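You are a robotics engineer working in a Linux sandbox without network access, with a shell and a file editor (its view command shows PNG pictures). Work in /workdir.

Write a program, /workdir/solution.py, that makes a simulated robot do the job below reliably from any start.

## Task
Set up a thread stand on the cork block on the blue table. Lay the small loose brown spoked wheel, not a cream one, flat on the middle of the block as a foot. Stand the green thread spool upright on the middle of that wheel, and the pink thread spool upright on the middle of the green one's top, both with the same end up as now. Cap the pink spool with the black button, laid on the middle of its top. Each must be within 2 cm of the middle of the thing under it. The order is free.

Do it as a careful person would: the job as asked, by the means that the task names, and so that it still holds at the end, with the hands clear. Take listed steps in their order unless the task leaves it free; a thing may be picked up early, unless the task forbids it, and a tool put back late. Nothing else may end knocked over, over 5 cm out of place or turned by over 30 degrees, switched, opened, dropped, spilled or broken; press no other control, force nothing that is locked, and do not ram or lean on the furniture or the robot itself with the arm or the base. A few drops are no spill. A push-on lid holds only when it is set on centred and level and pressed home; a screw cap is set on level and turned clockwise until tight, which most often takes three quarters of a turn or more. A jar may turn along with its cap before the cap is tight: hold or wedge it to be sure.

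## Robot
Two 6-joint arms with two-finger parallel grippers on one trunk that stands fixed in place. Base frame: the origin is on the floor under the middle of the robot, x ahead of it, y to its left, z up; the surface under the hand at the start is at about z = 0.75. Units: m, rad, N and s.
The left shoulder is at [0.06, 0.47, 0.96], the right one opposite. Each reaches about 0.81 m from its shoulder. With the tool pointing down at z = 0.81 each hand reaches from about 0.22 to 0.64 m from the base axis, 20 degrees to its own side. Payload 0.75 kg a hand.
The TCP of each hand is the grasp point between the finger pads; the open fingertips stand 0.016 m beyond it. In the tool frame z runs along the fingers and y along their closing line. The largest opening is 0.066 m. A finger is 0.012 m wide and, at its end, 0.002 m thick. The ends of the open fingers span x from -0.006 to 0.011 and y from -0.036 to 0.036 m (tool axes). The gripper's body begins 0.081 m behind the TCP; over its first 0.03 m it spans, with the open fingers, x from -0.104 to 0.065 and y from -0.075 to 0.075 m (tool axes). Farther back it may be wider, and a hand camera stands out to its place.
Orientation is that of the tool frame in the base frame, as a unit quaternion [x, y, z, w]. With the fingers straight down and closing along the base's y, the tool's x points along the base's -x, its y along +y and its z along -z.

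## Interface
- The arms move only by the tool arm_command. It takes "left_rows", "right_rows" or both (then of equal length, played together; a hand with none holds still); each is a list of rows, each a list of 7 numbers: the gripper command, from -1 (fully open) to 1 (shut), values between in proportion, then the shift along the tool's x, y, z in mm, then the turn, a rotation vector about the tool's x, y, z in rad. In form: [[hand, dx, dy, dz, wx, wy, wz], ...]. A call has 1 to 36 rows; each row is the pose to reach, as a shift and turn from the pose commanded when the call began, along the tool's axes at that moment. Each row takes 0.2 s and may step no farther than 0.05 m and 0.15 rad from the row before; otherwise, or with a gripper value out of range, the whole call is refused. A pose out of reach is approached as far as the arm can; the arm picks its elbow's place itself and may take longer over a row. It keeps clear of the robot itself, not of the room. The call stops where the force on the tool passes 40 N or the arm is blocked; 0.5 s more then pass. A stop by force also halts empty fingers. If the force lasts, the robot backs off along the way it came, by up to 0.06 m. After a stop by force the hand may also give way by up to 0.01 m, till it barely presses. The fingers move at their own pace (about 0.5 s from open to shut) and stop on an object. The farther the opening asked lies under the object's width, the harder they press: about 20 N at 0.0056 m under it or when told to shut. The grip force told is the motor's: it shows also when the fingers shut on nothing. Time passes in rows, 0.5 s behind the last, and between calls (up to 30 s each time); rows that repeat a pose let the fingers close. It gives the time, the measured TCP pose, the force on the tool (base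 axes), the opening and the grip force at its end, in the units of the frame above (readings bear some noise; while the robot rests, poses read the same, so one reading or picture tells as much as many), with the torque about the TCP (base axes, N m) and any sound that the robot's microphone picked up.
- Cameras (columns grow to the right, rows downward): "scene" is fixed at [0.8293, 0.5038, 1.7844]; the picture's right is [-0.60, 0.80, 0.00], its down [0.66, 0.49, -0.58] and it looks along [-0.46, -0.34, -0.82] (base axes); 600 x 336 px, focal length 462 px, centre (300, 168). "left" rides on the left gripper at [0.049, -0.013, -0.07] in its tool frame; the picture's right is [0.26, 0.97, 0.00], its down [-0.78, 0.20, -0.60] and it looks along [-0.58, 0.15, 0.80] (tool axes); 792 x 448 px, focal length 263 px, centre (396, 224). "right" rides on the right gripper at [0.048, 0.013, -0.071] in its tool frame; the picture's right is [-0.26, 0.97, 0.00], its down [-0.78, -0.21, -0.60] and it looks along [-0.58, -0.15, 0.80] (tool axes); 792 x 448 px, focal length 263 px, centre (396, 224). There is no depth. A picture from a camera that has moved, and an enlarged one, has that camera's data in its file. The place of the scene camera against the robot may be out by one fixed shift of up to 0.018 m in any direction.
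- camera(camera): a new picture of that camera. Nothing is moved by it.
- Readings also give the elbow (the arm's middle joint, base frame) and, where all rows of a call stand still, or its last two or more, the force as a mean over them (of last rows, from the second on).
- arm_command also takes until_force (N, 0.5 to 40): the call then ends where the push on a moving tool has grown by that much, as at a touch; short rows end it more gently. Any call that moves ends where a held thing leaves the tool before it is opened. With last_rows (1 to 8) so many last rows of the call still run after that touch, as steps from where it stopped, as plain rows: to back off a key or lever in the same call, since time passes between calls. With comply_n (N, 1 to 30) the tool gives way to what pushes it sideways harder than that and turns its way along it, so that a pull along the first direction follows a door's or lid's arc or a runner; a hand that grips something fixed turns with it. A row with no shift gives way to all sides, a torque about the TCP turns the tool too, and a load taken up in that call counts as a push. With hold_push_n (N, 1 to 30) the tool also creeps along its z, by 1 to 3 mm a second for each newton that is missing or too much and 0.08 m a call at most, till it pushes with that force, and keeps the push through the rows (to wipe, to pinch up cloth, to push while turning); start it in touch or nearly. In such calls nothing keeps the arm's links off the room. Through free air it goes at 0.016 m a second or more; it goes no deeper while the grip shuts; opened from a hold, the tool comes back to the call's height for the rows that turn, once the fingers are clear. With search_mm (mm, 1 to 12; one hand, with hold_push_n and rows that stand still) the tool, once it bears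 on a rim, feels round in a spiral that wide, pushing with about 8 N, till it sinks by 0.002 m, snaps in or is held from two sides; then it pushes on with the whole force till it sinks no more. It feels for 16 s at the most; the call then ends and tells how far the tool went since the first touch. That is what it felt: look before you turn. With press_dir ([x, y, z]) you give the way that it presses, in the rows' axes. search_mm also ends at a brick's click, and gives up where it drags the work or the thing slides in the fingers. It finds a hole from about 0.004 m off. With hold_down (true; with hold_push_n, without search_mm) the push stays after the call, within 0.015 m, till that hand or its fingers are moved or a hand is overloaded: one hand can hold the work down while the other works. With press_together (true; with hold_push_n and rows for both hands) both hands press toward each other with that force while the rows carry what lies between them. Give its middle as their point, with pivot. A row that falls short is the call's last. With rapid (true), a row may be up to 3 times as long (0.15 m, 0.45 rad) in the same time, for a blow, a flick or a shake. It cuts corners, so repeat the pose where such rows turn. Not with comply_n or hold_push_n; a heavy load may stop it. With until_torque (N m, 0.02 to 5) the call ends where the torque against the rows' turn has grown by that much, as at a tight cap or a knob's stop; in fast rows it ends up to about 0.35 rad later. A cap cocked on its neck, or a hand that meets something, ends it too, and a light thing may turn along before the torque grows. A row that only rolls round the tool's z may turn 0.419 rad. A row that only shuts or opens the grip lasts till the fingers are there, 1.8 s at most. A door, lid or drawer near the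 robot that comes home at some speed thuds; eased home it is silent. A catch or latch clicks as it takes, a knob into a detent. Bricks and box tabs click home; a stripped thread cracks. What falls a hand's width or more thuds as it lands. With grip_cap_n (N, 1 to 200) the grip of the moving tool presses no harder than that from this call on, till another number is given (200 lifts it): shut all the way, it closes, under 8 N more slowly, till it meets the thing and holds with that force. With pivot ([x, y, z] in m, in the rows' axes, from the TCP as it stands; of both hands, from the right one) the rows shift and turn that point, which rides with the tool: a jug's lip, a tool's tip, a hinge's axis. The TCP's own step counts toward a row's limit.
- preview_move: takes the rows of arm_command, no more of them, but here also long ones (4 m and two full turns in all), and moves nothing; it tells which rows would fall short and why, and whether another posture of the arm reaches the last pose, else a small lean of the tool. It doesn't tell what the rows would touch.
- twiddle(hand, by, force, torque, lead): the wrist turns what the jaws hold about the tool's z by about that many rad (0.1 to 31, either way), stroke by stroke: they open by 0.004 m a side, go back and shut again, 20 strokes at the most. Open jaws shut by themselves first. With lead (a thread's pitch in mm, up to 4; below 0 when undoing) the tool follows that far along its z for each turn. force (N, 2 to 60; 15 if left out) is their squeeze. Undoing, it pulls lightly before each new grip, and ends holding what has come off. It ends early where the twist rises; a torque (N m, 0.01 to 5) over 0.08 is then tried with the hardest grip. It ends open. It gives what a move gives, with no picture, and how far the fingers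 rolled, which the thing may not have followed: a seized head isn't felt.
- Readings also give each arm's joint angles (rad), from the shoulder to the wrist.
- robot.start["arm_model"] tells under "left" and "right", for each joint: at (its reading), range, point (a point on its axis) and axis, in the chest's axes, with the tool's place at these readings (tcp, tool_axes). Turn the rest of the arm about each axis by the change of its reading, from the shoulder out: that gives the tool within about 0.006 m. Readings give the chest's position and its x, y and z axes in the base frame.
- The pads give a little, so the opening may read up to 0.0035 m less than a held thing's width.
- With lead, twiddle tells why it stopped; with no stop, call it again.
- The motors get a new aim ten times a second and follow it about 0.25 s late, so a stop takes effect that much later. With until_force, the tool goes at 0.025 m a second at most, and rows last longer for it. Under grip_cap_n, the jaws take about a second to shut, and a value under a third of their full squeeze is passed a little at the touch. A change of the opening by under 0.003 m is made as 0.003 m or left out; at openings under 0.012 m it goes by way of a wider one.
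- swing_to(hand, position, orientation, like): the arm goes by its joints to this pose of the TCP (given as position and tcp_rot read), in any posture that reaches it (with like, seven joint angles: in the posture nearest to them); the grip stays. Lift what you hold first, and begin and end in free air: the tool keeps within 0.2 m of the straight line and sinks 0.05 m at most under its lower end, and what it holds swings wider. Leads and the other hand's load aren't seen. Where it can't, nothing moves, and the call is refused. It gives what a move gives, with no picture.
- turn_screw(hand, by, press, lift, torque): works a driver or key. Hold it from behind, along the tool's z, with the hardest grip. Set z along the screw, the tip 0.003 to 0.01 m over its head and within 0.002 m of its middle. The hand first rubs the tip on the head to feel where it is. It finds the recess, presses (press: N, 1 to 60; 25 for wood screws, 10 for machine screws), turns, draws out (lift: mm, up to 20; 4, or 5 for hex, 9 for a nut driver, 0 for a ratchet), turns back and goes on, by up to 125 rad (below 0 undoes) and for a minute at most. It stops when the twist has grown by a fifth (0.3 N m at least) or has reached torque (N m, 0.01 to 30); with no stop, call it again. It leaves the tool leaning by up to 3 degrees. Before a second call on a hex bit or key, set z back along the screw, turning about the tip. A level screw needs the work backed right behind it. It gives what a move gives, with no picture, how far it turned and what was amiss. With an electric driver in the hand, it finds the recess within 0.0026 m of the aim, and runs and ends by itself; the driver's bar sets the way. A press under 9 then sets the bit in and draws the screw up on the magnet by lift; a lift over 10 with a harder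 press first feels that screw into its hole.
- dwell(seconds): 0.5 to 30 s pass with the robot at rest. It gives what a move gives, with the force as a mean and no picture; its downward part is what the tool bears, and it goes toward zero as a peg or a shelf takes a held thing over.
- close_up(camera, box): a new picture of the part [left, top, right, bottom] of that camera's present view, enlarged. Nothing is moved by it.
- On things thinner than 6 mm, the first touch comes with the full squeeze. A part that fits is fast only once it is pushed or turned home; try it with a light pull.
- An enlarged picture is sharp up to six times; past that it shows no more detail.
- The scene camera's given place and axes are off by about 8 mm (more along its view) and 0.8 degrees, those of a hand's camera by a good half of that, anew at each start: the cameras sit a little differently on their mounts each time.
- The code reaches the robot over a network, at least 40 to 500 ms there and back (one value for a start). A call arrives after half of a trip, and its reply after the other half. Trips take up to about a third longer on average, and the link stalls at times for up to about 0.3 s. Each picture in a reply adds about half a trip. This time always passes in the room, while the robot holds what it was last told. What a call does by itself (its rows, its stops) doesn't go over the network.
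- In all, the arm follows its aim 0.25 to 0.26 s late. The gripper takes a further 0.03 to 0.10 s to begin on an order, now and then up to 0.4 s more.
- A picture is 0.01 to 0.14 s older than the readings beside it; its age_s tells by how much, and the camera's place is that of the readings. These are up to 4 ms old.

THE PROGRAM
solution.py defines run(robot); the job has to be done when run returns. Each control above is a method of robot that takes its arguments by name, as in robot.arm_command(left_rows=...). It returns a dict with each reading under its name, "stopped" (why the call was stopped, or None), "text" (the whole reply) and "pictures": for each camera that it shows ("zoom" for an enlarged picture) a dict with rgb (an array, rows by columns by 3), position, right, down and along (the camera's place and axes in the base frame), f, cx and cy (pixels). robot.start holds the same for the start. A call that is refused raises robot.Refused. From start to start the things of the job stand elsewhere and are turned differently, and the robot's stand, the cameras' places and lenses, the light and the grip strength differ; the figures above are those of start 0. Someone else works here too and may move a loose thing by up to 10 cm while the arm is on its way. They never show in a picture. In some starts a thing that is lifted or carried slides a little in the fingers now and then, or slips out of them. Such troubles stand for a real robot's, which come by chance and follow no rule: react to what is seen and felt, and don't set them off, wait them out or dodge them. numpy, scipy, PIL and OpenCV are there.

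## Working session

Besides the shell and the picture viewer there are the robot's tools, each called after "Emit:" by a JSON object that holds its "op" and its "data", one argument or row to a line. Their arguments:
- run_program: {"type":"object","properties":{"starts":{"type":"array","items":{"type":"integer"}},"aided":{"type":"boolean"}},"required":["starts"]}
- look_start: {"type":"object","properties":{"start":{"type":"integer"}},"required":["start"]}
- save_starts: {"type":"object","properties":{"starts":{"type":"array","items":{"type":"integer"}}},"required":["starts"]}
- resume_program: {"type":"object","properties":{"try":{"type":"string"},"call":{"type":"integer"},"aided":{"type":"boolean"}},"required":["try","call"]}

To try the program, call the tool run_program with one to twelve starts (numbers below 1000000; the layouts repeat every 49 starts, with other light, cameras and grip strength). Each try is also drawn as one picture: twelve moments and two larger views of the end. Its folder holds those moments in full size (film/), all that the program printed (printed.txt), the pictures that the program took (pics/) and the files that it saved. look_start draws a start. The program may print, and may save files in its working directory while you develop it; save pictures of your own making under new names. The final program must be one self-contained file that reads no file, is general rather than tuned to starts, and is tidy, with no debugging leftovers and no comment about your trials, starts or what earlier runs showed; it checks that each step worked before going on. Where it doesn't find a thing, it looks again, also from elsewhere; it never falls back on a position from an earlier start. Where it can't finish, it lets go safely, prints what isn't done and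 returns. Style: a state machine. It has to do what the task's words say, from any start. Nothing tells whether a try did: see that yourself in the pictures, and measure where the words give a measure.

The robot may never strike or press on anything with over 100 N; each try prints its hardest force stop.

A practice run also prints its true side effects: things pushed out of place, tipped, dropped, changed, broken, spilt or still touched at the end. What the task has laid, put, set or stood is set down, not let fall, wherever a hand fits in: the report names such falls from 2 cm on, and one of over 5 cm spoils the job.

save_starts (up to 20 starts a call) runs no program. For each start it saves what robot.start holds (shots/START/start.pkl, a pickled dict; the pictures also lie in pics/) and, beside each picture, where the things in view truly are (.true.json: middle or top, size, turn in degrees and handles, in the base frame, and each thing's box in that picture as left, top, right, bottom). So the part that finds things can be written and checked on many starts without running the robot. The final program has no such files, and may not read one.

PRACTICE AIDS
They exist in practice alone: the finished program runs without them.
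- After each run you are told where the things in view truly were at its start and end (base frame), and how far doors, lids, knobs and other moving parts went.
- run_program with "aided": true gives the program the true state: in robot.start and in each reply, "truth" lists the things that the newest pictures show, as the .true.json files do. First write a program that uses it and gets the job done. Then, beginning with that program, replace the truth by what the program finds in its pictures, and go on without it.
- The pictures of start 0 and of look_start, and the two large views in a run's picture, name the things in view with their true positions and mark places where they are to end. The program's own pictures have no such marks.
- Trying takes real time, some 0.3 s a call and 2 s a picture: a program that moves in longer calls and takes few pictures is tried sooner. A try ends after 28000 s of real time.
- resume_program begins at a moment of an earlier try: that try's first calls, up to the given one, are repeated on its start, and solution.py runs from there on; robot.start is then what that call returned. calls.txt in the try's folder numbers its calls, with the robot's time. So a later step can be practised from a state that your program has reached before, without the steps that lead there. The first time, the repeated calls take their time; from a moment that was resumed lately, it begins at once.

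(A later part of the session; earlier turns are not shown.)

```bash
cd /workdir && cat src/d_arm.py src/e_plan.py
```

```text
# ----------------------------------------------------------------------------- the arms

class Trouble(Exception):
    """A step did not work out; the state machine recovers and tries again."""


JOINTS = [0, 1, 3, 4, 5, 6]
FAST, STEADY, SLOW = 22 * MM, 9 * MM, 4 * MM
LONGEST_STRETCH = 0.588


def facing(heading, lean=0.0):
    """Tool axes: closing line level, fingers leaning from straight down toward the heading."""
    return turn(heading * UP) @ turn([0, -lean, 0]) @ np.diag([-1.0, 1.0, -1.0])


def lean_of(axes):
    return float(np.arcsin(-axes[2, 0]))


def between(a, b, share, swing=0.0):
    """A pose part of the way from a to b. swing is the turn about the vertical on the whole way."""
    rest = turn_of(a.R.T @ turn(-swing * UP) @ b.R)
    return Pose(a.p + share * (b.p - a.p), turn(share * swing * UP) @ a.R @ turn(share * rest))


class Chain:
    """The kinematics of one arm."""

    def __init__(self, start, hand):
        model = start["arm_model"][hand]
        chest = Pose(np.array(start["chest position"]), np.array(start["chest axes"]).T)
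        self.zero = np.array(model["at"])[JOINTS]
        self.limits = np.array(model["range"])[JOINTS].T
        self.points = chest.apply(np.array(model["point"])[JOINTS])
        self.axes = unit(np.array(model["axis"])[JOINTS] @ chest.R.T)
        axes = Rotation.from_matrix(np.array(model["tool_axes"]).T).as_matrix()
        self.tool = chest @ Pose(np.array(model["tcp"]), axes)
        self.shoulder = self.points[1]
        self.wrist = self.tool.inverse().apply(self.points[4])

    def forward(self, joints):
        """The tool's pose and the Jacobian."""
        link, axes, points = Pose(np.zeros(3)), [], []
        turns = turn(self.axes * (joints - self.zero)[:, None])
        for axis, point, rotation in zip(self.axes, self.points, turns):
            axes.append(link.R @ axis)
            points.append(link.apply(point))
            link = link @ Pose(point - rotation @ point, rotation)
        tool = link @ self.tool
        return tool, np.hstack([np.cross(axes, tool.p - np.array(points)), axes]).T

    def seed(self, goal):
        """Joint angles of the usual elbow-up posture, turned to face the goal."""
        joints = np.array([0.0, 0.6, 1.0, 0.0, 1.3, 0.0])
        bearing = self.bearing(goal.apply(self.wrist))
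        joints[0] = bearing * np.sign(self.axes[0, 2])
        joints[5] = (self.heading(goal) - bearing) * np.sign(self.axes[5, 2])
        return joints

    def bearing(self, point):
        return azimuth(point - self.shoulder)

    def heading(self, tool):
        """The tool's heading, counted within half a turn of the arm's own direction."""
        bearing = self.bearing(tool.apply(self.wrist))
        return bearing + wrapped(azimuth(tool.R[:, 1]) - np.pi / 2 - bearing)

    def stretch(self, tool):
        """How far the wrist is from the shoulder with the tool at this pose."""
        return float(np.linalg.norm(tool.apply(self.wrist) - self.shoulder))

    def reaches(self, tool):
        """Whether the arm takes this pose with its wrist bent and no joint near its end."""
        if self.stretch(tool) > LONGEST_STRETCH:
            return False
        joints = self.solve(tool, self.seed(tool), 0.06)
        return joints is not None and joints[4] > 0.25 and abs(joints[3]) < 1.3

    def solve(self, goal, joints, margin=0.0):
        """The joint angles near these that reach the goal, or None."""
        for _ in range(30):
            tool, jacobian = self.forward(joints)
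            error = np.append(goal.p - tool.p, turn_of(goal.R @ tool.R.T))
            if np.abs(error).max() < 1e-5:
                room = np.minimum(joints - self.limits[0], self.limits[1] - joints)
                return joints if room.min() >= margin else None
            step = np.linalg.solve(jacobian.T @ jacobian + 1e-6 * np.eye(6), jacobian.T @ error)
            joints = joints + step * min(1.0, 0.4 / np.abs(step).max())
        return None


class Friction:
    """How far each joint's command must lead it: a sag plus or minus a dead band.

    Both are learnt on the way, and both grow at the shoulder as the hand reaches out.
    """

    def __init__(self):
        self.band = np.array([[0, 2.5], [-12, 18], [0, 6], [0, 2], [-1, 4], [0, 3]]) * 1e-3
        self.size = np.array([1.5, 4, 3.5, 3, 3.5, 3]) * 1e-3
        self.doubt = self.size[:, None, None] ** 2 * np.eye(2)

    def lead(self, sense, reach):
        lead = self.band[:, 0] + sense * self.band[:, 1]
        lead[1] += (reach - 0.46) * (0.024 * sense[1] - 0.056)
        return lead

    def forget(self, share):
        self.doubt += share * self.size[:, None, None] ** 2 * np.diag([1.0, 0.5])

    def learn(self, sense, shortfall, noise):
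        for j in np.flatnonzero(sense):
            row = np.array([1.0, sense[j]])
            gain = self.doubt[j] @ row / (row @ self.doubt[j] @ row + (noise * self.size[j]) ** 2)
            self.band[j] += gain * shortfall[j]
            self.doubt[j] -= np.outer(gain, row @ self.doubt[j])
        self.band[:, 1] = np.maximum(self.band[:, 1], 1e-3)


class Arm:
    """One arm with its hand and camera.

    The readings miss the hand's true direction by some degrees. skew is the estimate of
    that error; pose and all goals include it.
    """

    def __init__(self, robot, hand):
        self.robot, self.hand = robot, hand
        self.chain = Chain(robot.start, hand)
        self.friction = Friction()
        self.read(robot.start)
        self.command = self.reading
        self.grip = -1.0
        self.parked = False
        self.skew = np.eye(3)
        self.skew_doubt = 0.06 ** 2 * np.eye(3)
        self.mount = self.reading.inverse() @ camera_pose(robot.start["pictures"][hand])
        self.calibrated = False
        self.calibrate(robot.start["pictures"][hand])

    @property
    def pose(self):
        return Pose(self.reading.p, self.skew @ self.reading.R)

    def read(self, reply):
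        axes = Rotation.from_quat(reply[f"{self.hand}_tcp_rot"]).as_matrix()
        self.reading = Pose(np.array(reply[f"{self.hand}_position"]), axes)
        self.opening = reply[f"{self.hand}_opening"]
        joints = np.array(reply[f"{self.hand}_joint angles"])[JOINTS]
        refined = self.chain.solve(self.reading, joints)
        self.joints = joints if refined is None else refined

    def play(self, poses):
        """Command these poses one after the other, with more between them where need be."""
        dense, last = [], self.command
        for pose in poses:
            size = max(np.linalg.norm(pose.p - last.p) / 0.045,
                       np.linalg.norm(turn_of(pose.R @ last.R.T)) / 0.14)
            count = int(size) + 1
            dense += [between(last, pose, (i + 1) / count) for i in range(count)]
            last = pose
        for part in np.array_split(np.array(dense), (len(dense) + 35) // 36):
            steps = [self.command.inverse() @ pose for pose in part]
            rows = [[self.grip, *(s.p / MM).tolist(), *turn_of(s.R).tolist()] for s in steps]
            reply = self.robot.arm_command(**{f"{self.hand}_rows": rows})
            self.read(reply)
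            self.command = part[-1]
            if reply["stopped"]:
                self.command = self.reading
                self.friction.forget(4.0)
                raise Trouble(f"the {self.hand} arm was stopped: {reply['stopped']}")

    def path(self, goal, pace):
        """Joint angles along the straight way to a goal, slow at both ends, and its length."""
        start, goal = self.reading, Pose(goal.p, self.skew.T @ goal.R)
        swing = self.chain.heading(goal) - self.chain.heading(start)
        length = max(np.linalg.norm(goal.p - start.p), 0.2 * abs(swing),
                     0.2 * np.linalg.norm(turn_of(goal.R @ start.R.T)))
        for _ in range(2):
            count = int(1.4 * length / pace) + 2
            path = [self.joints]
            for share in np.sin(np.pi / 2 * np.arange(1, count + 1) / count) ** 2:
                path.append(self.chain.solve(between(start, goal, share, swing), path[-1], 0.015))
                if path[-1] is None:
                    raise Trouble(f"the {self.hand} arm cannot reach {np.round(goal.p, 3)}")
            length = max(length, 0.2 * np.ptp(path, axis=0).max())
        return np.array(path), length

    def aim(self, joints, sense):
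        """The command that brings the joints to these angles as they turn in this sense."""
        tool = self.chain.forward(joints)[0]
        reach = flat_distance(tool.apply(self.chain.wrist / 2), self.chain.shoulder)
        return self.chain.forward(joints + self.friction.lead(sense, reach))[0]

    def move(self, goal, pace=FAST, touch=False):
        """Go straight to a goal, leading each joint by its friction, and slacken there."""
        path, length = self.path(goal, pace)
        self.parked = False
        senses = np.sign(np.diff(path, axis=0)) * (np.ptp(path, axis=0) > 8e-4)
        aims = [self.aim(path[0], 0.7 * senses[0]), *map(self.aim, path[1:], senses)]
        self.play([*aims, aims[-1], aims[-1], self.aim(path[-1], 0 * senses[0])])
        self.friction.forget(0.03 + 3 * length)
        self.skew_doubt += (0.1 * length) ** 2 * np.eye(3)
        if not touch:
            self.friction.learn(senses[-1], path[-1] - self.joints, 0.4 + 6 * length)

    def feel_down(self, depth):
        """Lower the hand in small steps until it lags. True if that happened within depth."""
        start = self.pose
        for sunk in np.arange(4 * MM, depth, 4 * MM):
            self.move(start.shifted(-sunk * UP), SLOW, touch=True)
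            if self.pose.p[2] - (start.p[2] - sunk) > 5 * MM:
                return True
        return False

    def rise(self, lift, pace=FAST):
        """Lift the hand, drawing it in as much as its reach demands."""
        if lift > 3 * MM:
            inward = unit((self.chain.shoulder - self.pose.p) * [1, 1, 0])
            limit = max(LONGEST_STRETCH, self.chain.stretch(self.pose))
            goals = [self.pose.shifted(lift * (UP + share * inward))
                     for share in np.arange(0, 1.5, 0.1)]
            self.move(next((g for g in goals if self.chain.stretch(g) <= limit), goals[-1]), pace)

    def rise_to(self, height):
        """Lift the fingertips to at least this height."""
        self.rise(height - self.pose.apply(TIP_Z * UP)[2])

    def park(self):
        if not self.parked:
            self.move(Pose(np.array([0.26, self.chain.shoulder[1], 1.04]), facing(0.0)))
            self.parked = True

    def set_opening(self, opening):
        self.grip = float(np.clip(1 - 2 * opening / FULL_OPENING, -1, 1))
        self.play([self.command] * 4)

    def view(self):
        picture = self.robot.camera(camera=self.hand)["pictures"][self.hand]
        self.calibrate(picture)
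        return self.framed(picture)

    def close_up(self, point, span):
        """An enlarged view that is about span metres high around a point."""
        plain = View(self.robot.start["pictures"][self.hand], self.pose @ self.mount)
        half = plain.size / 2 * np.clip(span * plain.scale(point) / plain.size[1], 0.25, 1.0)
        middle = np.clip(plain.project(point), half, plain.size - half)
        box = np.append(middle - half, middle + half).tolist()
        return self.framed(self.robot.close_up(camera=self.hand, box=box)["pictures"]["zoom"])

    def framed(self, picture):
        view = View(picture, self.pose @ self.mount)
        view.cover_fingers(self.pose, self.opening)
        return view

    def calibrate(self, picture):
        """Correct the camera's place on the hand, once, by the open fingertips in its picture."""
        if not self.calibrated and self.opening > FULL_OPENING - 2 * MM:
            tips = fit_fingertips(View(picture, self.mount), self.opening)
            if tips.quality > 0.6:
                self.mount, self.calibrated = tips.pose.inverse() @ self.mount, True

    def straighten(self, view, seen):
        """Refine the skew by a thing that rests level. Corrects the view; returns the thing's pose."""
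        track = Track(self, seen.pose, 50 * MM)
        track.update(seen)
        view.pose = self.pose @ self.mount
        return track.pose


class Track:
    """Where a resting thing is for one arm. A Kalman filter that also refines the arm's skew."""

    def __init__(self, arm, pose, doubt):
        self.arm, self.pose, self.seen_from = arm, pose, arm.reading.p
        self.doubt = np.diag([doubt] * 3 + [0.0] * 3) ** 2
        self.doubt[3:, 3:] = arm.skew_doubt

    def update(self, seen):
        arm = self.arm
        travel = np.linalg.norm(arm.reading.p - self.seen_from)
        self.doubt += np.diag([0.025 * travel + 0.2 * MM] * 3 + [0.1 * travel] * 3) ** 2
        rows = np.zeros((5, 6))
        rows[:3, :3] = np.eye(3)
        rows[:3, 3:] = np.cross(np.eye(3), seen.pose.p - arm.reading.p)
        rows[3:, 3:5] = -np.eye(2)
        tilt = turn_of(turn_onto(UP, seen.pose.R[:, 2]))
        surprise = np.append(seen.pose.p - self.pose.p, tilt[:2])
        noise = seen.doubt[:5, :5] + np.diag([0.3 * MM] * 3 + [0.008] * 2) ** 2
        gain = self.doubt @ rows.T @ np.linalg.inv(rows @ self.doubt @ rows.T + noise)
        change = gain @ surprise
        self.doubt -= gain @ rows @ self.doubt
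        self.pose = Pose(self.pose.p + change[:3], seen.pose.levelled().R)
        self.seen_from = arm.reading.p
        arm.skew = turn(change[3:]) @ arm.skew
        arm.skew_doubt = self.doubt[3:, 3:].copy()


# ----------------------------------------------------------------------------- what is known

OFF_CENTRE = {WHEEL: 12 * MM, GREEN: 10 * MM, PINK: 10 * MM, BUTTON: 15 * MM}


@dataclass(eq=False)
class Thing:
    """What is known of one part of the stand. Its pose is None while it is missing or held."""
    upright: Kind
    below: "Thing"                  # what it belongs on
    kind: Kind                      # its model, as it rests now
    pose: Pose = None
    rests_on: "Thing" = None        # None for the table
    seen_by: Arm = None             # None for the scene camera
    lost_at: np.ndarray = None
    sought: bool = False            # a whole search for it has failed
    misses: list = field(default_factory=list)  # places where a close look did not show it

    @property
    def name(self):
        return self.upright.name

    @property
    def top(self):
        return self.kind.top(self.pose)

    @property
    def stacked(self):
        """Whether it was last known upright on what it belongs on, and that likewise."""
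        return self.below is None or (self.rests_on is self.below and self.kind is self.upright
                                      and self.below.stacked)

    @property
    def in_place(self):
        if self.pose is None or self.below is None:
            return self.pose is not None
        return (self.stacked and self.below.in_place
                and flat_distance(self.pose.p, self.below.top) < OFF_CENTRE[self.upright])

    def misses_at(self, place):
        return sum(flat_distance(miss, place) < 30 * MM for miss in self.misses)

    def lose(self):
        if self.pose is not None:
            self.lost_at, self.pose = self.pose.p, None


class Layout:
    """The things of the job, in the order of the stand."""

    def __init__(self):
        self.things = []
        for kind in STAND:
            self.things.append(Thing(kind, self.things[-1] if self.things else None, kind))
        self.block, self.wheel, self.green, self.pink, self.button = self.things
        self.floor = TABLE_Z

    @property
    def known(self):
        return [thing for thing in self.things if thing.pose is not None]

    @property
    def level(self):
        return sum(thing.in_place for thing in self.things)

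    def poses(self, built_to=None):
        """The known poses, or what they will be once the stand is built up to a thing."""
        poses = {thing: thing.pose for thing in self.known}
        for thing in self.things[self.level:self.things.index(built_to) + 1] if built_to else []:
            poses[thing] = Pose(thing.below.upright.top(poses[thing.below]))
        return poses

    def stand_height(self, thing):
        """The height of a thing's underside in the stand."""
        return self.floor + sum(kind.height for kind in STAND[:STAND.index(thing.upright)])

    def settle(self, thing, kind, pose, view, arm):
        """Note a thing that a view shows, on the support that suits its seen height best."""
        options = [(self.floor, None)]
        options += [(other.top[2], other) for other in self.known
                    if other is not thing and kind is not BLOCK]
        best = None
        for height, support in options:
            moved = view.slide(kind, pose, height)
            if support is None:
                misfit = any(other.kind.distance(other.pose, moved.p) < -3 * MM
                             for _, other in options[1:])
            else:
                misfit = support.kind.distance(support.pose, moved.p - support.kind.height * UP) > 0
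            error = abs(height - pose.p[2]) + 50 * MM * misfit
            if best is None or error < best[0]:
                best = error, moved, support
        if thing is self.block and thing.lost_at is not None:
            for other in self.known:
                if other.rests_on:
                    other.pose = other.pose.shifted(best[1].p - thing.lost_at)
        thing.kind, thing.pose, thing.rests_on, thing.seen_by = kind, best[1], best[2], arm
        thing.sought = False

    def take_stock(self, view, arm=None):
        """Note the missing things that a view shows on the table or on the block."""
        for thing in self.things:
            if thing.pose is not None:
                continue
            ruled_out = [miss for miss in thing.misses if thing.misses_at(miss) > 2]
            regions = [(np.append(WORK_MIDDLE, self.floor), WORK_REACH)]
            if self.block.pose is not None:
                regions.append((self.block.top, 70 * MM))
            for middle, reach in regions:
                seen = locate(view, thing.upright, middle, reach, ruled_out)
                if seen:
                    self.settle(thing, thing.upright, seen.pose, view, arm)
                    break


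# ----------------------------------------------------------------------------- planning

WORK_MIDDLE, WORK_REACH = np.array([0.44, 0.05]), (0.28, 0.55)
CEILING = TABLE_Z + 0.16  # fingertips at this height clear the finished stand
LEANS = np.radians([0, 8, 15, 21, 27, 33, 38, -10, -20])
SWIVELS = np.radians(np.arange(-120, 121, 15))


def jaw_for(kind):
    return 2 * kind.radius + 14 * MM


def grip_pose(kind, place, axes):
    """The tool's pose for gripping a thing that rests at a place.

    A spool is taken by its thread, above its middle. For a thin thing the lowest corner
    of the fingertips goes down to the surface, just short of the thing's middle.
    """
    if not kind.thin:
        return Pose(place + 29 * MM * UP - axes @ [2.5 * MM, 0, TIP_Z - 5 * MM], axes)
    lean = lean_of(axes)
    side = np.clip(lean / 0.05, -1, 1)
    corner = axes @ [TIP_X + side * TIP_HALF_WIDTH, 0, TIP_Z]
    short = side * np.interp(abs(lean), [0.0, 0.14, 0.26, 0.66], [5.0, 3.5, 2.3, 0.6]) * MM
    return Pose(place + short * unit(axes[:, 0] * [1, 1, 0]) - corner, axes)


def backed_off(tool, distance):
    return tool.shifted(-distance * tool.R[:, 2])


def hovering(tool, height=CEILING):
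    """The tool, drawn back along the fingers until their tips are at a height."""
    return backed_off(tool, (tool.apply(TIP_Z * UP)[2] - height) / tool.R[2, 2])


def obstacles_for(arm, poses, but=None):
    """(model, pose, how well that pose is known) of all that an arm must keep clear of."""
    return [(DECK, DECK_POSE, 8 * MM)] + [
        (thing.kind, pose, (3 if thing.seen_by is arm else 6) * MM)
        for thing, pose in poses.items() if thing is not but]


def clearance(points, obstacles):
    return min((kind.distance(pose, points).min() - doubt for kind, pose, doubt in obstacles),
               default=1.0)


def lookouts(arm, point, obstacles, height=CEILING):
    """Tool poses from which the camera sees a point aslant, those with a free view first."""
    taller = [(kind, pose, doubt) for kind, pose, doubt in obstacles
              if kind.top(pose)[2] > point[2] + 2 * MM and kind.distance(pose, point) > 0]
    found = []
    for swivel in np.radians([0, 35, -35, 70, -70]):
        for lean in (0.3, 0.42, 0.54, 0.66, 0.15, 0.0):
            axes = facing(arm.chain.bearing(point) + swivel, lean)
            tool = hovering(Pose(point + 8 * MM * axes[:, 0], axes), height)
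            if arm.chain.reaches(tool):
                sight = np.linspace(point, (tool @ arm.mount).p, 30)
                found.append((clearance(sight, taller) < 10 * MM, tool))
                break
    return [tool for _, tool in sorted(found, key=lambda entry: entry[0])]


def clutter(view, kind, place, axes):
    """The share of the fingers' way to a thing that the view shows as anything but bare table."""
    reach = (kind.radius / MM + 4, kind.radius / MM + 13)
    spots = np.array([[x, side * y, 0] for x in (-7, 0, 7) for side in (-1, 1)
                      for y in np.linspace(*reach, 4)]) * MM
    level = np.array([unit(axes[:, 0] * [1, 1, 0]), axes[:, 1], UP])
    blue, seen = view.lookup(view.colour_map("blue", 1.0), view.project(place + spots @ level))
    return float(np.mean((1 - blue) * seen))


def best_stance(arm, kind, place, lean, obstacles, view=None):
    """The (cost, tool axes) at this lean that are least awkward, in reach and clear; or None."""
    hand = hand_points(jaw_for(kind))
    hand = np.vstack([hand - back * MM * UP for back in (0, 30, 70, 110)])
    near = [(other, pose, doubt) for other, pose, doubt in obstacles
            if other.top(pose)[2] > place[2] + MM and other.distance(pose, place) < 0.2]
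    options = []
    for swivel in SWIVELS:
        tool = grip_pose(kind, place, facing(arm.chain.bearing(place) + swivel, lean))
        stretch = arm.chain.stretch(tool.shifted(30 * MM * UP))
        room = clearance(tool.apply(hand), near) if stretch < LONGEST_STRETCH else -1.0
        if room > 0:
            cost = (0.5 * swivel ** 2 + (max(0.0, stretch - 0.53) / 0.02) ** 2
                    + (max(0.0, 12 * MM - room) / (5 * MM)) ** 2)
            options.append((cost + (20 * clutter(view, kind, place, tool.R) if view else 0), tool))
    for cost, tool in sorted(options, key=lambda option: option[0]):
        above_it = (tool, tool.shifted(30 * MM * UP), hovering(tool))
        if all(map(arm.chain.reaches, above_it)):
            return cost, tool.R
    return None


@dataclass(frozen=True, eq=False)
class Job:
    """One thing's move, with the tool's axes for taking and for leaving it.

    It goes onto the middle of another thing, or to a spot on that thing or on the table.
    """
    cost: float
    thing: Thing
    arm: Arm
    take: np.ndarray
    leave: np.ndarray
    onto: Thing
    spot: np.ndarray = None


class Planner:
    """Chooses which thing moves next, where to, and with which hand and stance."""

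    def __init__(self, arms, layout):
        self.arms, self.layout = arms, layout
        self.arm = arms[0]   # the arm at work, which is preferred
        self.table = None    # the scene camera's view, which shows the free spots
        self.closely = {}    # a thing's latest view from the hand, which shows what lies by it
        self.failed = []     # jobs that went wrong, whose stances are avoided

    def plan(self, thing, poses, spot=None):
        """The best job that puts a thing in its place, or on a spot of the table; or None."""
        kind, onto = thing.kind, thing.below if spot is None else None
        target = onto.upright.top(poses[onto]) if onto else spot
        view = self.closely.get(thing) if thing.rests_on is None else None
        jobs = []
        for arm in self.arms:
            obstacles = obstacles_for(arm, poses, thing)
            for lean in LEANS:
                take = best_stance(arm, kind, poses[thing].p, lean, obstacles, view)
                leave = take and best_stance(arm, kind, target, lean, obstacles)
                if leave:
                    awkward = (lean / 0.22 if kind.thin else (lean - 0.15) / 0.3) ** 2
                    failures = sum(job.thing is thing and job.arm is arm
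                                   and abs(lean_of(job.take) - lean) < 0.01 for job in self.failed)
                    cost = take[0] + leave[0] + awkward + (arm is not self.arm) + failures ** 2
                    jobs.append(Job(cost, thing, arm, take[1], leave[1], onto, spot))
        return min(jobs, key=lambda job: job.cost, default=None)

    def free_spots(self, thing):
        """Bare spots of the table, the roomy ones near the thing first."""
        others = {other: pose for other, pose in self.layout.poses().items() if other is not thing}
        bare = self.table.colour_map("blue", 1.0)
        surroundings = np.vstack([ring(r * MM, 0, 12) for r in (10, 25, 40)])
        spots = []
        for x in np.arange(0.27, 0.53, 0.035):
            for y in np.arange(-0.3, 0.4, 0.035):
                spot = np.array([x, y, self.layout.floor])
                blue, seen = self.table.lookup(bare, self.table.project(spot + surroundings))
                room = min(other.kind.distance(pose, spot) for other, pose in others.items())
                if np.mean(blue * seen) > 0.93 and room > 45 * MM:
                    spots.append((flat_distance(spot, thing.pose.p) - 3 * min(room, 0.11), spot))
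        return [spot for _, spot in sorted(spots, key=lambda entry: entry[0])]

    def plan_aside(self, thing):
        """A job that moves a thing to a free spot from which it can later go onto the stand."""
        future = self.layout.poses(thing.below)
        for spot in self.free_spots(thing)[:30:2]:
            job = self.plan(thing, self.layout.poses(), spot)
            if job and self.plan(thing, {**future, thing: Pose(spot)}):
                return job
        return None

    def next_job(self):
        """The thing to move next and its job, which is None if no hand can do it."""
        layout = self.layout
        due, poses = layout.things[layout.level], layout.poses()
        strays = [thing for thing in layout.known if thing.rests_on and not thing.in_place]
        thing = max(strays, key=lambda stray: stray.top[2], default=due)
        if thing.pose is None:
            raise Trouble(f"the {thing.name} is nowhere to be seen")
        direct = thing is due and len(strays) < 2 and thing.rests_on in (None, layout.block)
        job = direct and self.plan(thing, poses) or self.plan_aside(thing)
        if job is None and thing.seen_by and layout.level > 2:
            job = self.plan_aside(due.below)
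        elif thing is layout.pink and layout.button.pose is not None and direct:
            if not self.plan(layout.button, layout.poses(layout.pink)):
                job = self.plan_aside(layout.button) or job
        return job.thing if job else thing, job
```

```bash
cd /workdir && cat src/f_task.py
```

```text
# ----------------------------------------------------------------------------- the job

class State(Enum):
    PREPARE = auto()
    CHOOSE = auto()
    FIND = auto()
    INSPECT = auto()
    SIGHT = auto()
    GRIP = auto()
    CARRY = auto()
    SET_DOWN = auto()
    RELEASE = auto()
    RECOVER = auto()
    FINISH = auto()
    ENDED = auto()


MOST_TROUBLES = 20
MOST_STEPS = 400


class Builder:
    """The state machine. Each state is a method that returns the next state."""

    def __init__(self, robot):
        self.robot = robot
        self.arms = [Arm(robot, "left"), Arm(robot, "right")]
        self.layout = Layout()
        self.planner = Planner(self.arms, self.layout)
        self.scene_pose = camera_pose(robot.start["pictures"]["scene"])
        self.disturbed = False  # the stand may have changed since it was inspected
        self.thing = None       # the thing to move next
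        self.sighted = None     # the thing that the working hand is looking at
        self.job = None
        self.way_back = None    # the job that puts the held thing back
        self.track = None
        self.held = None        # the held thing's pose in the tool frame
        self.troubles = 0

    @property
    def arm(self):
        return self.planner.arm

    def run(self):
        state, steps = State.PREPARE, 0
        while state is not State.ENDED:
            steps += 1
            if steps > MOST_STEPS and self.held is None:
                state = State.FINISH
            try:
                state = getattr(self, state.name.lower())()
            except (Trouble, self.robot.Refused) as trouble:
                print(f"{state.name}: {trouble}")
                self.troubles += 1
                if state in (State.GRIP, State.SET_DOWN):
                    self.planner.failed.append(self.job)
                if state is State.FINISH:
                    break
                state = State.RECOVER if self.troubles < MOST_TROUBLES else State.FINISH
        undone = [thing.name for thing in self.layout.things[1:] if not thing.in_place]
        if undone:
            print("Not done. Not in place:", ", ".join(undone))
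        elif self.disturbed:
            print("Everything was set down, but the last look at the stand failed.")
        else:
            print("The thread stand is built.")

    # ---- moving and looking

    def use(self, arm):
        """Work with this arm from now on; the other one goes out of the way."""
        for other in self.arms:
            if other is not arm and not other.parked:
                other.rise_to(CEILING)
                other.park()
                self.sighted = None
        self.planner.arm = arm

    def look_at(self, point, choice=0, height=CEILING):
        """A view of a point from one of several sides, by the arm at work if that can."""
        for arm in sorted(self.arms, key=lambda arm: arm is not self.arm):
            poses = lookouts(arm, point, obstacles_for(arm, self.layout.poses()), height)
            if poses:
                self.use(arm)
                self.sighted, arm.grip = None, -1.0
                arm.rise_to(CEILING)
                arm.move(poses[choice % len(poses)])
                return arm.view()
        raise Trouble(f"neither hand can look at {np.round(point, 2)}")

    def scene_view(self):
        """The scene camera's picture with the arms parked, put together from enlarged ones."""
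        self.use(self.arm)
        self.sighted = None
        self.arm.rise_to(CEILING)
        self.arm.park()
        height, width = np.array(self.robot.start["pictures"]["scene"]["rgb"].shape[:2]) / 3
        boxes = [[[i * width, j * height, (i + 1) * width, (j + 1) * height] for i in range(3)]
                 for j in range(3)]
        tiles = [[self.robot.close_up(camera="scene", box=box)["pictures"]["zoom"] for box in row]
                 for row in boxes]
        rgb = np.vstack([np.hstack([tile["rgb"] for tile in row]) for row in tiles])
        self.planner.table = View({**tiles[0][0], "rgb": rgb}, self.scene_pose)
        return self.planner.table

    def near_view(self, kind, pose):
        """The hand's view of a thing, with what the hand holds blanked out."""
        arm = self.arm
        view = arm.view() if kind is BLOCK else arm.close_up(kind.middle(pose), 75 * MM)
        if self.held is not None:
            load = arm.pose @ self.held
            view.cover(load.apply(self.thing.kind.hull), 1 * MM * view.scale(load.p))
        return view

    def spot_thing(self, view, kind, near, reach):
        """Find a thing in a hand's view and measure it in an enlarged one."""
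        seen = locate(view, kind, near, reach)
        seen = seen and fit(self.near_view(kind, seen.pose), kind, seen.pose, reach=2 * MM)
        return seen if seen and seen.quality > 0.55 else None

    def follow(self, kind, **slack):
        """Look at the tracked thing again, unless the hand hides it. It has to be still there."""
        guess = self.track.pose
        view = self.near_view(kind, guess)
        if not in_sight(view, kind, guess):
            return
        seen = fit_around(view, kind, guess, **slack)
        if seen.quality < 0.42 or np.linalg.norm(seen.pose.p - guess.p) > 24 * MM:
            raise Trouble(f"the {kind.name} is no longer where it was")
        self.track.update(seen)

    def holding(self):
        width = 2 * self.thing.kind.radius
        return self.arm.grip > 0.9 and width - 8 * MM < self.arm.opening < width + 3 * MM

    def check_hold(self):
        """Make sure that the thing is still in the fingers, and see how it sits there."""
        arm, kind = self.arm, self.thing.kind
        if not self.holding():
            raise Trouble(f"the {kind.name} is not in the fingers")
        guess = arm.pose @ self.held
        view = arm.close_up(kind.middle(guess), 75 * MM)
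        seen = fit(view, kind, guess, height_slack=0.7 * MM, tilt_slack=0.01, reach=0.8 * MM)
        if seen.quality < 0.75:
            slid = fit_around(view, kind, guess, height_slack=4 * MM,
                              tilt_slack=0.02 if kind.thin else 0.15)
            seen = slid if slid.quality > seen.quality + 0.15 else seen
        if seen.quality > 0.55:
            self.held = arm.pose.inverse() @ seen.pose

    def over(self, point, gap):
        """The tool's pose that holds the thing upright, a gap above a point."""
        axes = turn_onto((self.job.leave @ self.held.R)[:, 2], UP) @ self.job.leave
        return Pose(point + gap * UP - axes @ self.held.p, axes)

    def beside(self, point, gap):
        """Like over, but as far ahead as it takes for the camera to see past the held thing."""
        tool = self.over(point, gap)
        ahead = -unit(tool.R[:, 0] * [1, 1, 0])
        sight = point + gap * UP - (tool @ self.arm.mount).p
        slant = (sight @ ahead - self.thing.kind.radius) / -sight[2]
        shift = max(0.0, self.thing.kind.radius + 18 * MM - gap * slant) * ahead
        poses = (tool.shifted(share * shift) for share in (1.0, 0.7, 0.4))
        return next((pose for pose in poses if self.arm.chain.stretch(pose) < 0.57), tool)

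    def measure_block(self, choice):
        """Look at the block, and bring all that is known into line with that look."""
        layout, block = self.layout, self.layout.block
        for _ in range(3):
            view = self.look_at(block.top, choice)
            seen = locate(view, BLOCK, block.pose.p, 0.13)
            if seen is None:
                block.lose()
                raise Trouble("the cork block is not where it was")
            seen = replace(seen, pose=self.arm.straighten(view, seen))
            shift = seen.pose.p - block.pose.p
            scene_error = block.seen_by is None and np.linalg.norm(shift) < 45 * MM
            for thing in layout.known:
                along = thing.rests_on or scene_error and thing.seen_by is None
                thing.pose = thing.pose.shifted(shift if along else shift * UP)
            if scene_error:
                self.planner.table.pose = self.scene_pose = self.scene_pose.shifted(shift)
            block.pose, block.seen_by, layout.floor = seen.pose, self.arm, seen.pose.p[2]
            if np.linalg.norm(shift) < 45 * MM:
                break
        return view

    def stand_top(self, view):
        """The highest thing that a view shows at its own height in the stand, and its pose."""
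        layout = self.layout
        for thing in reversed(layout.things[1:]):
            if thing.below.stacked and (thing.pose is None or thing.rests_on):
                base = np.append(layout.block.top[:2], layout.stand_height(thing))
                seen = self.spot_thing(view, thing.upright, base, 34 * MM)
                if seen and abs(seen.pose.p[2] - base[2]) < 11 * MM and seen.pose.tilt < 0.2:
                    return thing, view.slide(thing.upright, seen.pose, base[2])
        return layout.block, layout.block.pose

    # ---- the states

    def prepare(self):
        for arm in self.arms:
            arm.rise_to(1.0)
            arm.park()
        self.layout.take_stock(self.scene_view())
        return State.CHOOSE

    def choose(self):
        """Decide what comes next: a look at something, or a grip."""
        layout = self.layout
        if self.disturbed and layout.block.pose is not None:
            return State.INSPECT
        if any(thing.pose is None and not thing.sought for thing in layout.things):
            return State.FIND
        if layout.level == len(STAND):
            return State.FINISH
        self.thing, self.job = self.planner.next_job()
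        if self.job:
            self.use(self.job.arm)
            if self.job.onto and layout.block.seen_by is not self.arm:
                return State.INSPECT
        if self.sighted is not self.thing:
            return State.SIGHT
        if self.job is None:
            raise Trouble(f"neither hand can take the {self.thing.name}")
        return State.GRIP

    def find(self):
        """Look for a missing thing: where it was lost, with the scene camera, and all around."""
        layout = self.layout
        thing = next(thing for thing in layout.things if thing.pose is None and not thing.sought)

        def views():
            for choice in range(2 * (thing.lost_at is not None)):
                point = np.append(thing.lost_at[:2], layout.floor)
                yield self.look_at(point, choice + self.troubles, CEILING + 40 * MM), self.arm
            yield self.scene_view(), None
            x, y = WORK_MIDDLE if layout.block.pose is None else layout.block.top[:2]
            for across, ahead in product((0.15, -0.15), (0.24, 0.38, 0.52)):
                point = np.array([ahead, np.clip(y + across, -0.28, 0.36), layout.floor])
                self.use(self.arms[int(point[1] < 0)])
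                yield self.look_at(point, self.troubles, CEILING + 40 * MM), self.arm

        for view, arm in views():
            layout.take_stock(view, arm)
            if thing.pose is not None:
                return State.CHOOSE
        thing.sought, thing.misses = True, []
        return State.CHOOSE

    def inspect(self):
        """Look at the stand: how much of it is there, and how well is it centred?"""
        layout = self.layout
        expected = max(i for i, thing in enumerate(layout.things) if thing.stacked)
        for choice in range(2):
            view = self.measure_block(choice)
            top, pose = self.stand_top(view)
            level = layout.things.index(top)
            if level >= expected:
                break
        for thing in layout.things[level + 1:]:
            if thing.stacked:
                thing.lose()
        for thing in reversed(layout.things[1:level + 1]):
            if thing is not top:
                guess = thing.pose or Pose(np.append(pose.p[:2], layout.stand_height(thing)))
                seen = fit(view, thing.upright, guess, height_slack=2 * MM, tilt_slack=0.02)
                clear = seen.quality > 0.7 and not thing.upright.thin
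                pose = view.slide(thing.upright, seen.pose, guess.p[2]) if clear else guess
            thing.kind, thing.pose, thing.rests_on = thing.upright, pose, thing.below
            thing.seen_by = self.arm
            view.cover(pose.apply(thing.kind.hull), 2)
        if self.disturbed and level:
            print("Off the middle:", ", ".join(
                f"{thing.name} {flat_distance(thing.pose.p, thing.below.top) / MM:.1f} mm"
                for thing in layout.things[1:level + 1]))
        layout.take_stock(view, self.arm)
        self.disturbed = False
        return State.CHOOSE

    def sight(self):
        """Look closely at the thing to be moved, and at its neighbours."""
        layout, thing = self.layout, self.thing
        expected = thing.pose.p
        view = self.look_at(expected, thing.misses_at(expected))
        seen = self.spot_thing(view, thing.kind, expected, 0.14)
        if seen is None:
            thing.misses.append(expected)
            thing.lose()
            raise Trouble(f"the {thing.name} is not where it was")
        if flat_distance(seen.pose.p, expected) > 35 * MM:
            layout.settle(thing, thing.kind, seen.pose, view, self.arm)
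            return State.CHOOSE
        self.track = Track(self.arm, self.arm.straighten(view, seen), 5 * MM)
        layout.settle(thing, thing.kind, self.track.pose, view, self.arm)
        for other in layout.known[1:]:
            near = flat_distance(other.pose.p, expected) < 0.13
            if other is not thing and other.rests_on is None and near:
                seen = locate(view, other.kind, other.pose.p, 35 * MM)
                if seen:
                    layout.settle(other, other.kind, seen.pose, view, self.arm)
        view.cover(self.track.pose.apply(thing.kind.hull))
        self.planner.closely, self.sighted = {thing: view}, thing
        return State.CHOOSE

    def grip(self):
        """Come down along the fingers, looking on the way, then close and lift."""
        arm, job, thing, kind = self.arm, self.job, self.thing, self.thing.kind

        def wanted():
            return grip_pose(kind, self.track.pose.p, job.take)

        self.sighted, self.planner.closely = None, {}
        arm.move(hovering(wanted()))
        arm.set_opening(jaw_for(kind))
        for back, pace in ((60 * MM, FAST), ((14 if kind.thin else 28) * MM, STEADY)):
            arm.move(backed_off(wanted(), back), pace)
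            self.follow(kind, height_slack=8 * MM)
        press, ahead, across, high = -2.5 * MM * UP * kind.thin, 1.0, 1.0, 1.0
        for _ in range(6):
            if kind.thin and (abs(ahead) > 2 * MM or abs(across) > 4 * MM):
                arm.move(backed_off(wanted(), 4 * MM), SLOW)
                self.follow(kind, height_slack=8 * MM)
            goal = wanted().shifted(press)
            arm.move(goal, SLOW, touch=kind.thin)
            self.follow(kind, height_slack=8 * MM)
            error = arm.pose.p - wanted().p
            ahead, across = error @ unit(job.take[:, 0] * [1, 1, 0]), error @ job.take[:, 1]
            touching = arm.pose.p[2] > goal.p[2] + 1.5 * MM
            high = error[2] - (3 if not kind.thin else 1.2 if touching else 0.5) * MM
            if abs(ahead) < 2 * MM and abs(across) < 4 * MM and high < 0:
                break
            if kind.thin:
                press = np.clip(press - error * [0.7, 0.7, high > 0], -7 * MM, 7 * MM)
        if abs(ahead) > 4 * MM or abs(across) > 6 * MM or high > 1.5 * MM:
            raise Trouble(f"the fingers do not get around the {kind.name}")
        self.held = arm.pose.inverse() @ self.track.pose
        steady = thing.rests_on in (None, self.layout.block)
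        self.way_back = job if not steady else replace(
            job, leave=job.take, onto=thing.rests_on, spot=self.track.pose.p)
        self.disturbed |= thing.rests_on is not None
        thing.pose = thing.rests_on = None
        arm.set_opening(0.0)
        self.check_hold()
        arm.rise(20 * MM, STEADY)
        self.check_hold()
        return State.CARRY

    def carry(self):
        """Lift the thing until it and the hand clear all that is on the way, and take it over."""
        arm, job = self.arm, self.job
        target = job.onto.top if job.spot is None else job.spot
        shape = np.vstack([hand_points(arm.opening), self.held.apply(self.thing.kind.hull[::4])])
        obstacles = obstacles_for(arm, self.layout.poses())
        base = (arm.pose @ self.held).p[2]
        for height in max(target[2] + 24 * MM, TABLE_Z + 45 * MM) + np.arange(0, 100, 5) * MM:
            start = arm.pose.shifted(max(height - base, 0) * UP)
            end = (self.over if job.spot is not None else self.beside)(target, height - target[2])
            swing = arm.chain.heading(end) - arm.chain.heading(start)
            swept = [between(start, end, s, swing).apply(shape) for s in np.linspace(0, 1, 25)]
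            if clearance(np.vstack(swept), obstacles) > 14 * MM:
                break
        arm.rise(height - base)
        arm.move(end)
        self.check_hold()
        return State.SET_DOWN

    def set_down(self):
        """Lower the thing onto the middle of its support by sight, or onto a spot by touch."""
        arm, job, kind = self.arm, self.job, self.thing.kind
        if job.spot is not None:
            for gap in (20 * MM, 9 * MM):
                arm.move(self.over(job.spot, gap), STEADY)
            if not arm.feel_down(40 * MM):
                raise Trouble("nothing is felt under the hand")
            return State.RELEASE
        support = job.onto.kind
        self.track = Track(arm, job.onto.pose, 6 * MM)

        def top():
            return support.top(self.track.pose)

        self.follow(support, height_slack=6 * MM, tilt_slack=0.03)
        for gap in (17 * MM, 9 * MM, 4.5 * MM):
            arm.move(self.over(top(), gap), STEADY if gap > 15 * MM else SLOW)
            self.check_hold()
            self.follow(support, height_slack=4 * MM, tilt_slack=0.03)
        rest = 1.2 * MM if kind.thin else 0.0
        for _ in range(3):
            arm.move(self.over(top(), rest), SLOW, touch=True)
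            if (arm.pose @ self.held).p[2] - top()[2] < rest + 1.2 * MM:
                break
        return State.RELEASE

    def release(self):
        arm, thing, onto = self.arm, self.thing, self.job.onto
        pose = (arm.pose @ self.held).levelled()
        height = onto.top[2] if onto else self.layout.floor
        thing.pose = pose.shifted((height - pose.p[2]) * UP)
        thing.rests_on, thing.seen_by = onto, arm
        self.held = None
        self.disturbed |= onto is not None
        arm.set_opening(2 * thing.kind.radius + (12 if thing.kind.thin else 20) * MM)
        arm.move(backed_off(arm.pose, 45 * MM), STEADY)
        return State.CHOOSE

    def recover(self):
        """Put back what is still in the hand; then draw back and see how things stand."""
        arm = self.arm
        if self.held is not None:
            if self.holding() and self.job is not self.way_back:
                self.job = self.way_back
                return State.CARRY
            self.let_go()
        arm.set_opening(max(arm.opening, 45 * MM))
        arm.rise_to(CEILING)
        self.disturbed, self.sighted = True, None
        for thing in self.layout.things:
            thing.sought = False
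        return State.CHOOSE

    def let_go(self):
        """Give up the held thing: if it is still in the fingers, it is set down right here."""
        if self.holding():
            self.arm.feel_down(self.arm.pose.p[2] - TABLE_Z)
        self.thing.lost_at = (self.arm.pose @ self.held).p
        self.held, self.disturbed = None, True
        self.arm.set_opening(45 * MM)

    def finish(self):
        if self.held is not None:
            self.let_go()
        self.arm.rise_to(CEILING)
        self.arm.park()
        return State.ENDED


def run(robot):
    Builder(robot).run()
```

```bash
cd /workdir && ls runs | tail -30 && cat dev/hooks.py && cat dev/st.py && cat dev/show2.py && cat dev/calls.py
```

```text
010_start2
010_start23
010_start30
010_start39
010_start5
010_start9
011_start1
011_start10
011_start11
011_start14
011_start15
011_start16
011_start17
011_start3
011_start4
011_start5
011_start6
011_start7
012_start18
012_start20
012_start21
012_start22
012_start24
012_start25
012_start26
012_start27
012_start28
012_start29
012_start31
012_start32


# ---- development hooks (not part of the final program)
import pickle
LOG = {'fits': [], 'moves': [], 'calls': [], 'crops': [], 'extra': []}
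TAG = ['']
np.set_printoptions(precision=1, suppress=True, linewidth=200)


def _pack(view):
    return dict(png=cv2.imencode('.png', view.rgb)[1], f=view.f, c=view.centre, p=view.pose.p, R=view.pose.R,
                blind=cv2.imencode('.png', view.blind)[1])


_fit = fit
def fit(view, kind, guess, *a, **k):
    out = _fit(view, kind, guess, *a, **k)
    if not hasattr(view, 'packed'):
        view.packed = _pack(view) if view.size[0] < 1000 else dict(f=view.f)
    LOG['fits'].append(dict(tag=TAG[0], view=view.packed, kind=kind.name, guess=(guess.p, guess.R), a=a, k=k,
                            pose=(out.pose.p, out.pose.R), q=out.quality, doubt=out.doubt))
    return out


_move = Arm.move
def _logged_move(self, goal, pace=FAST, touch=False):
    before = dict(q=self.joints.copy(), p=self.reading.p, band=self.friction.band.copy())
    path, length = self.path(goal, pace)
    _move(self, goal, pace, touch)
    before['reach'] = flat_distance(self.reading.apply(self.chain.wrist / 2), self.chain.shoulder)
    LOG['moves'].append(dict(before, hand=self.hand, tag=TAG[0], goal=goal.p, qg=path[-1], qe=self.joints.copy(), pe=self.reading.p,
                             pace=pace, touch=touch, length=length, sense=np.sign(path[-1] - path[-2]) * (np.ptp(path, axis=0) > 8e-4)))
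Arm.move = _logged_move


class Spy:
    def __init__(self, robot):
        self._robot, self.start, self.Refused = robot, robot.start, robot.Refused
        self.last = robot.start
        self.truth = robot.start.get('truth')
        LOG['start'] = {k: v for k, v in robot.start.items() if k != 'pictures'}

    def __getattr__(self, name):
        def call(**kw):
            r = getattr(self._robot, name)(**kw)
            if 'left_position' in r: self.last = r
            if r.get('truth'): self.truth = r['truth']
            LOG['calls'].append((TAG[0], name, kw, {k: v for k, v in r.items() if k != 'pictures'}))
            return r
        return call


def _wrap(name):
    f = getattr(Builder, name)
    def g(self):
        TAG[0] = name + ' ' + (self.thing.name.split()[0] if self.thing else '')
        out = 'TROUBLE'
        try:
            res = f(self); out = res.name
            return res
        finally:
            LOG['extra'].append((self.robot.last['clock'], TAG[0], out, self.layout.level, self.arm.hand,
                             {t.name: (t.pose.p, t.rests_on and t.rests_on.name, t.kind.name) for t in self.layout.known}, self.held and (self.held.p, self.held.R), turn_of(self.arm.skew),
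                             self.job and (self.job.cost, self.job.take, self.job.leave, self.job.spot, self.job.thing.name)))
    setattr(Builder, name, g)
for _s in State:
    if _s is not State.ENDED: _wrap(_s.name.lower())
_scene = Builder.scene_view
def _scene_saved(self):
    v = _scene(self)
    LOG.setdefault('scenes', []).append(_pack(v))
    return v
Builder.scene_view = _scene_saved


_run = run
def run(robot):
    try:
        _run(Spy(robot))
    finally:
        pickle.dump(LOG, open('log.pkl', 'wb'))
from lib import *
import re
np.set_printoptions(precision=1,suppress=True,linewidth=200)
a,b=(float(sys.argv[2]),float(sys.argv[3])) if len(sys.argv)>3 else (0,1e9)
for run in sys.argv[1].split(','):
    L=load(run); print(run); last={}
    for t,tag,nxt,lv,h,pl,held,skew,job in L['extra']:
        ch=' '.join('%s%s%s%s'%(k[:5],np.round(v[0]*1000).astype(int).tolist(),'@'+v[1][:5] if v[1] else '','~' if v[2]!=k else '') for k,v in pl.items() if k not in last or np.abs(last[k][0]-v[0]).max()>0.004)+''.join(' -'+k[:5] for k in last if k not in pl)
        last=pl
        if a<=t<=b and (not tag.startswith('choose') or nxt in('GRIP','TROUBLE')):
            print(' %4.0f %-14s>%-8s L%d %s'%(t,tag,nxt,lv,h[0]),'held %s'%(held[0]*1000) if held else '','job %s %.1f l%.0f/%.0f %s'%(job[4][:5],job[0],np.degrees(np.arcsin(-job[1][2,0])),np.degrees(np.arcsin(-job[2][2,0])),'' if job[3] is None else job[3]*1000) if job and nxt=='GRIP' else '',ch)
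"""best fit per picture"""
from lib import *
import re
ims=[]
for run in sys.argv[1].split(','):
  L=load(run); groups={}
  for i,f in enumerate(L['fits']):
    t=f"{i} {f['tag']} | {f['kind']}"
    if re.search(sys.argv[2],t) and 'png' in f['view'] and f['kind'] in KINDS:
        groups.setdefault((id(f['view']),f['kind']),[]).append((i,f))
  for g in list(groups.values())[:int(sys.argv[5]) if len(sys.argv)>5 else 30]:
    i,f=max(g,key=lambda x:x[1]['q']); g0=g[0][1]
    print(run,i,f['tag'],f['kind'],'n',len(g),'q0 %.2f q %.2f'%(g0['q'],f['q']),'d',(f['pose'][0]-g0['guess'][0])*1000)
    ims.append(tile(unpack(f['view']),KINDS[f['kind']],Pose(*f['pose']),f"{run[9:]}:{i} {f['tag'][:20]} q{f['q']:.2f}",int(sys.argv[4]) if len(sys.argv)>4 else 300,Pose(*g0['guess'])))
print(len(ims)); grid(ims[:30],int(sys.argv[3]) if len(sys.argv)>3 else 5,'/workdir/view/m0.png')
from lib import *
L=load(sys.argv[1]); a,b=float(sys.argv[2]),float(sys.argv[3])
t=0
for i,(tag,name,kw,r) in enumerate(L['calls']):
    t=r.get('clock',t)
    if a<=t<=b and name=='arm_command':
        h='left' if 'left_rows' in kw else 'right'
        rows=np.array(kw[h+'_rows'])
        print(i+1,'%.1f'%t,tag,h[0],len(rows),'g%.2f'%rows[-1,0],'p',np.array(r[h+'_position'])*1000,'open %.1f'%(r[h+'_opening']*1000),'ff',r[h+'_finger_force'],'F',r[h+'_wrist_force'],r['stopped'] or '', r.get('sound',''))
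        if len(sys.argv)>4 and r['stopped']: print(r['text'])
```

```bash
cd /workdir && for r in runs/012_*; do echo "== $r"; cat $r/printed.txt | grep -v '^\[' | head -12; done 2>/dev/null | head -120
```

```text
== runs/012_start18
Off the middle: brown wheel 1.8 mm
Off the middle: brown wheel 1.8 mm, green spool 1.7 mm
Off the middle: brown wheel 1.8 mm, green spool 1.5 mm, pink spool 0.1 mm
Off the middle: brown wheel 1.8 mm, green spool 1.6 mm, pink spool 1.0 mm, black button 0.4 mm
The thread stand is built.
== runs/012_start20
Off the middle: brown wheel 0.7 mm
Off the middle: brown wheel 1.5 mm, green spool 0.4 mm
Off the middle: brown wheel 1.5 mm, green spool 1.5 mm, pink spool 1.7 mm
Off the middle: brown wheel 1.5 mm, green spool 1.4 mm, pink spool 2.0 mm, black button 0.4 mm
The thread stand is built.
== runs/012_start21
Off the middle: brown wheel 1.9 mm
Off the middle: brown wheel 1.9 mm, green spool 0.3 mm
Off the middle: brown wheel 1.9 mm, green spool 1.1 mm, pink spool 2.0 mm
Off the middle: brown wheel 1.9 mm, green spool 1.2 mm, pink spool 2.2 mm, black button 1.6 mm
The thread stand is built.
== runs/012_start22
Off the middle: brown wheel 1.0 mm
Off the middle: brown wheel 1.0 mm, green spool 1.9 mm
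GRIP: the pink spool is no longer where it was
Off the middle: brown wheel 1.0 mm, green spool 1.5 mm
Off the middle: brown wheel 1.0 mm, green spool 1.5 mm, pink spool 0.8 mm
Off the middle: brown wheel 1.0 mm, green spool 1.8 mm, pink spool 0.5 mm, black button 0.7 mm
The thread stand is built.
== runs/012_start24
Off the middle: brown wheel 0.8 mm
Off the middle: brown wheel 0.8 mm, green spool 0.4 mm
Off the middle: brown wheel 0.8 mm, green spool 0.6 mm, pink spool 2.3 mm
Off the middle: brown wheel 0.8 mm, green spool 0.8 mm, pink spool 2.0 mm, black button 1.3 mm
The thread stand is built.
== runs/012_start25
Off the middle: brown wheel 0.9 mm
Off the middle: brown wheel 0.9 mm, green spool 2.2 mm
Off the middle: brown wheel 0.9 mm, green spool 6.8 mm, pink spool 4.6 mm
Off the middle: brown wheel 0.9 mm, green spool 6.8 mm, pink spool 5.0 mm, black button 1.0 mm
The thread stand is built.
== runs/012_start26
Off the middle: brown wheel 1.2 mm
Off the middle: brown wheel 1.2 mm, green spool 0.7 mm
Off the middle: brown wheel 1.2 mm, green spool 0.4 mm, pink spool 0.6 mm
Off the middle: brown wheel 1.2 mm, green spool 0.5 mm, pink spool 0.7 mm, black button 0.9 mm
The thread stand is built.
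== runs/012_start27
Off the middle: brown wheel 0.2 mm
Off the middle: brown wheel 0.2 mm, green spool 0.9 mm
Off the middle: brown wheel 0.2 mm, green spool 0.9 mm, pink spool 2.2 mm
GRIP: the black button is no longer where it was
Off the middle: brown wheel 0.2 mm, green spool 0.8 mm, pink spool 1.1 mm
Off the middle: brown wheel 0.2 mm, green spool 0.6 mm, pink spool 1.8 mm, black button 1.0 mm
The thread stand is built.
== runs/012_start28
Off the middle: brown wheel 0.2 mm
Off the middle: brown wheel 0.2 mm, green spool 1.0 mm
GRIP: the pink spool is no longer where it was
Off the middle: brown wheel 0.2 mm, green spool 0.6 mm
Off the middle: brown wheel 0.2 mm, green spool 0.3 mm, pink spool 1.1 mm
GRIP: the fingers do not get around the black button
Off the middle: brown wheel 0.2 mm, green spool 0.6 mm, pink spool 1.2 mm
Off the middle: brown wheel 0.2 mm, green spool 0.6 mm, pink spool 1.2 mm, black button 0.8 mm
The thread stand is built.
== runs/012_start29
CARRY: the left arm was stopped: stopped in row 14 (left hand): the held thing left the tool; the commanded pose is now the measured one
Off the middle: brown wheel 0.8 mm
Off the middle: brown wheel 0.8 mm, green spool 1.0 mm
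Off the middle: brown wheel 0.8 mm, green spool 0.8 mm, pink spool 2.2 mm
Off the middle: brown wheel 0.8 mm, green spool 0.9 mm, pink spool 2.1 mm, black button 1.6 mm
The thread stand is built.
== runs/012_start31
Off the middle: brown wheel 0.9 mm
Off the middle: brown wheel 0.9 mm, green spool 1.9 mm
Off the middle: brown wheel 0.9 mm, green spool 1.6 mm, pink spool 0.3 mm
Off the middle: brown wheel 0.9 mm, green spool 1.5 mm, pink spool 0.2 mm, black button 1.1 mm
The thread stand is built.
== runs/012_start32
Off the middle: brown wheel 0.6 mm
Off the middle: brown wheel 0.6 mm, green spool 0.4 mm
Off the middle: brown wheel 0.6 mm, green spool 0.7 mm, pink spool 1.0 mm
Off the middle: brown wheel 0.6 mm, green spool 0.8 mm, pink spool 1.0 mm, black button 0.8 mm
The thread stand is built.
```

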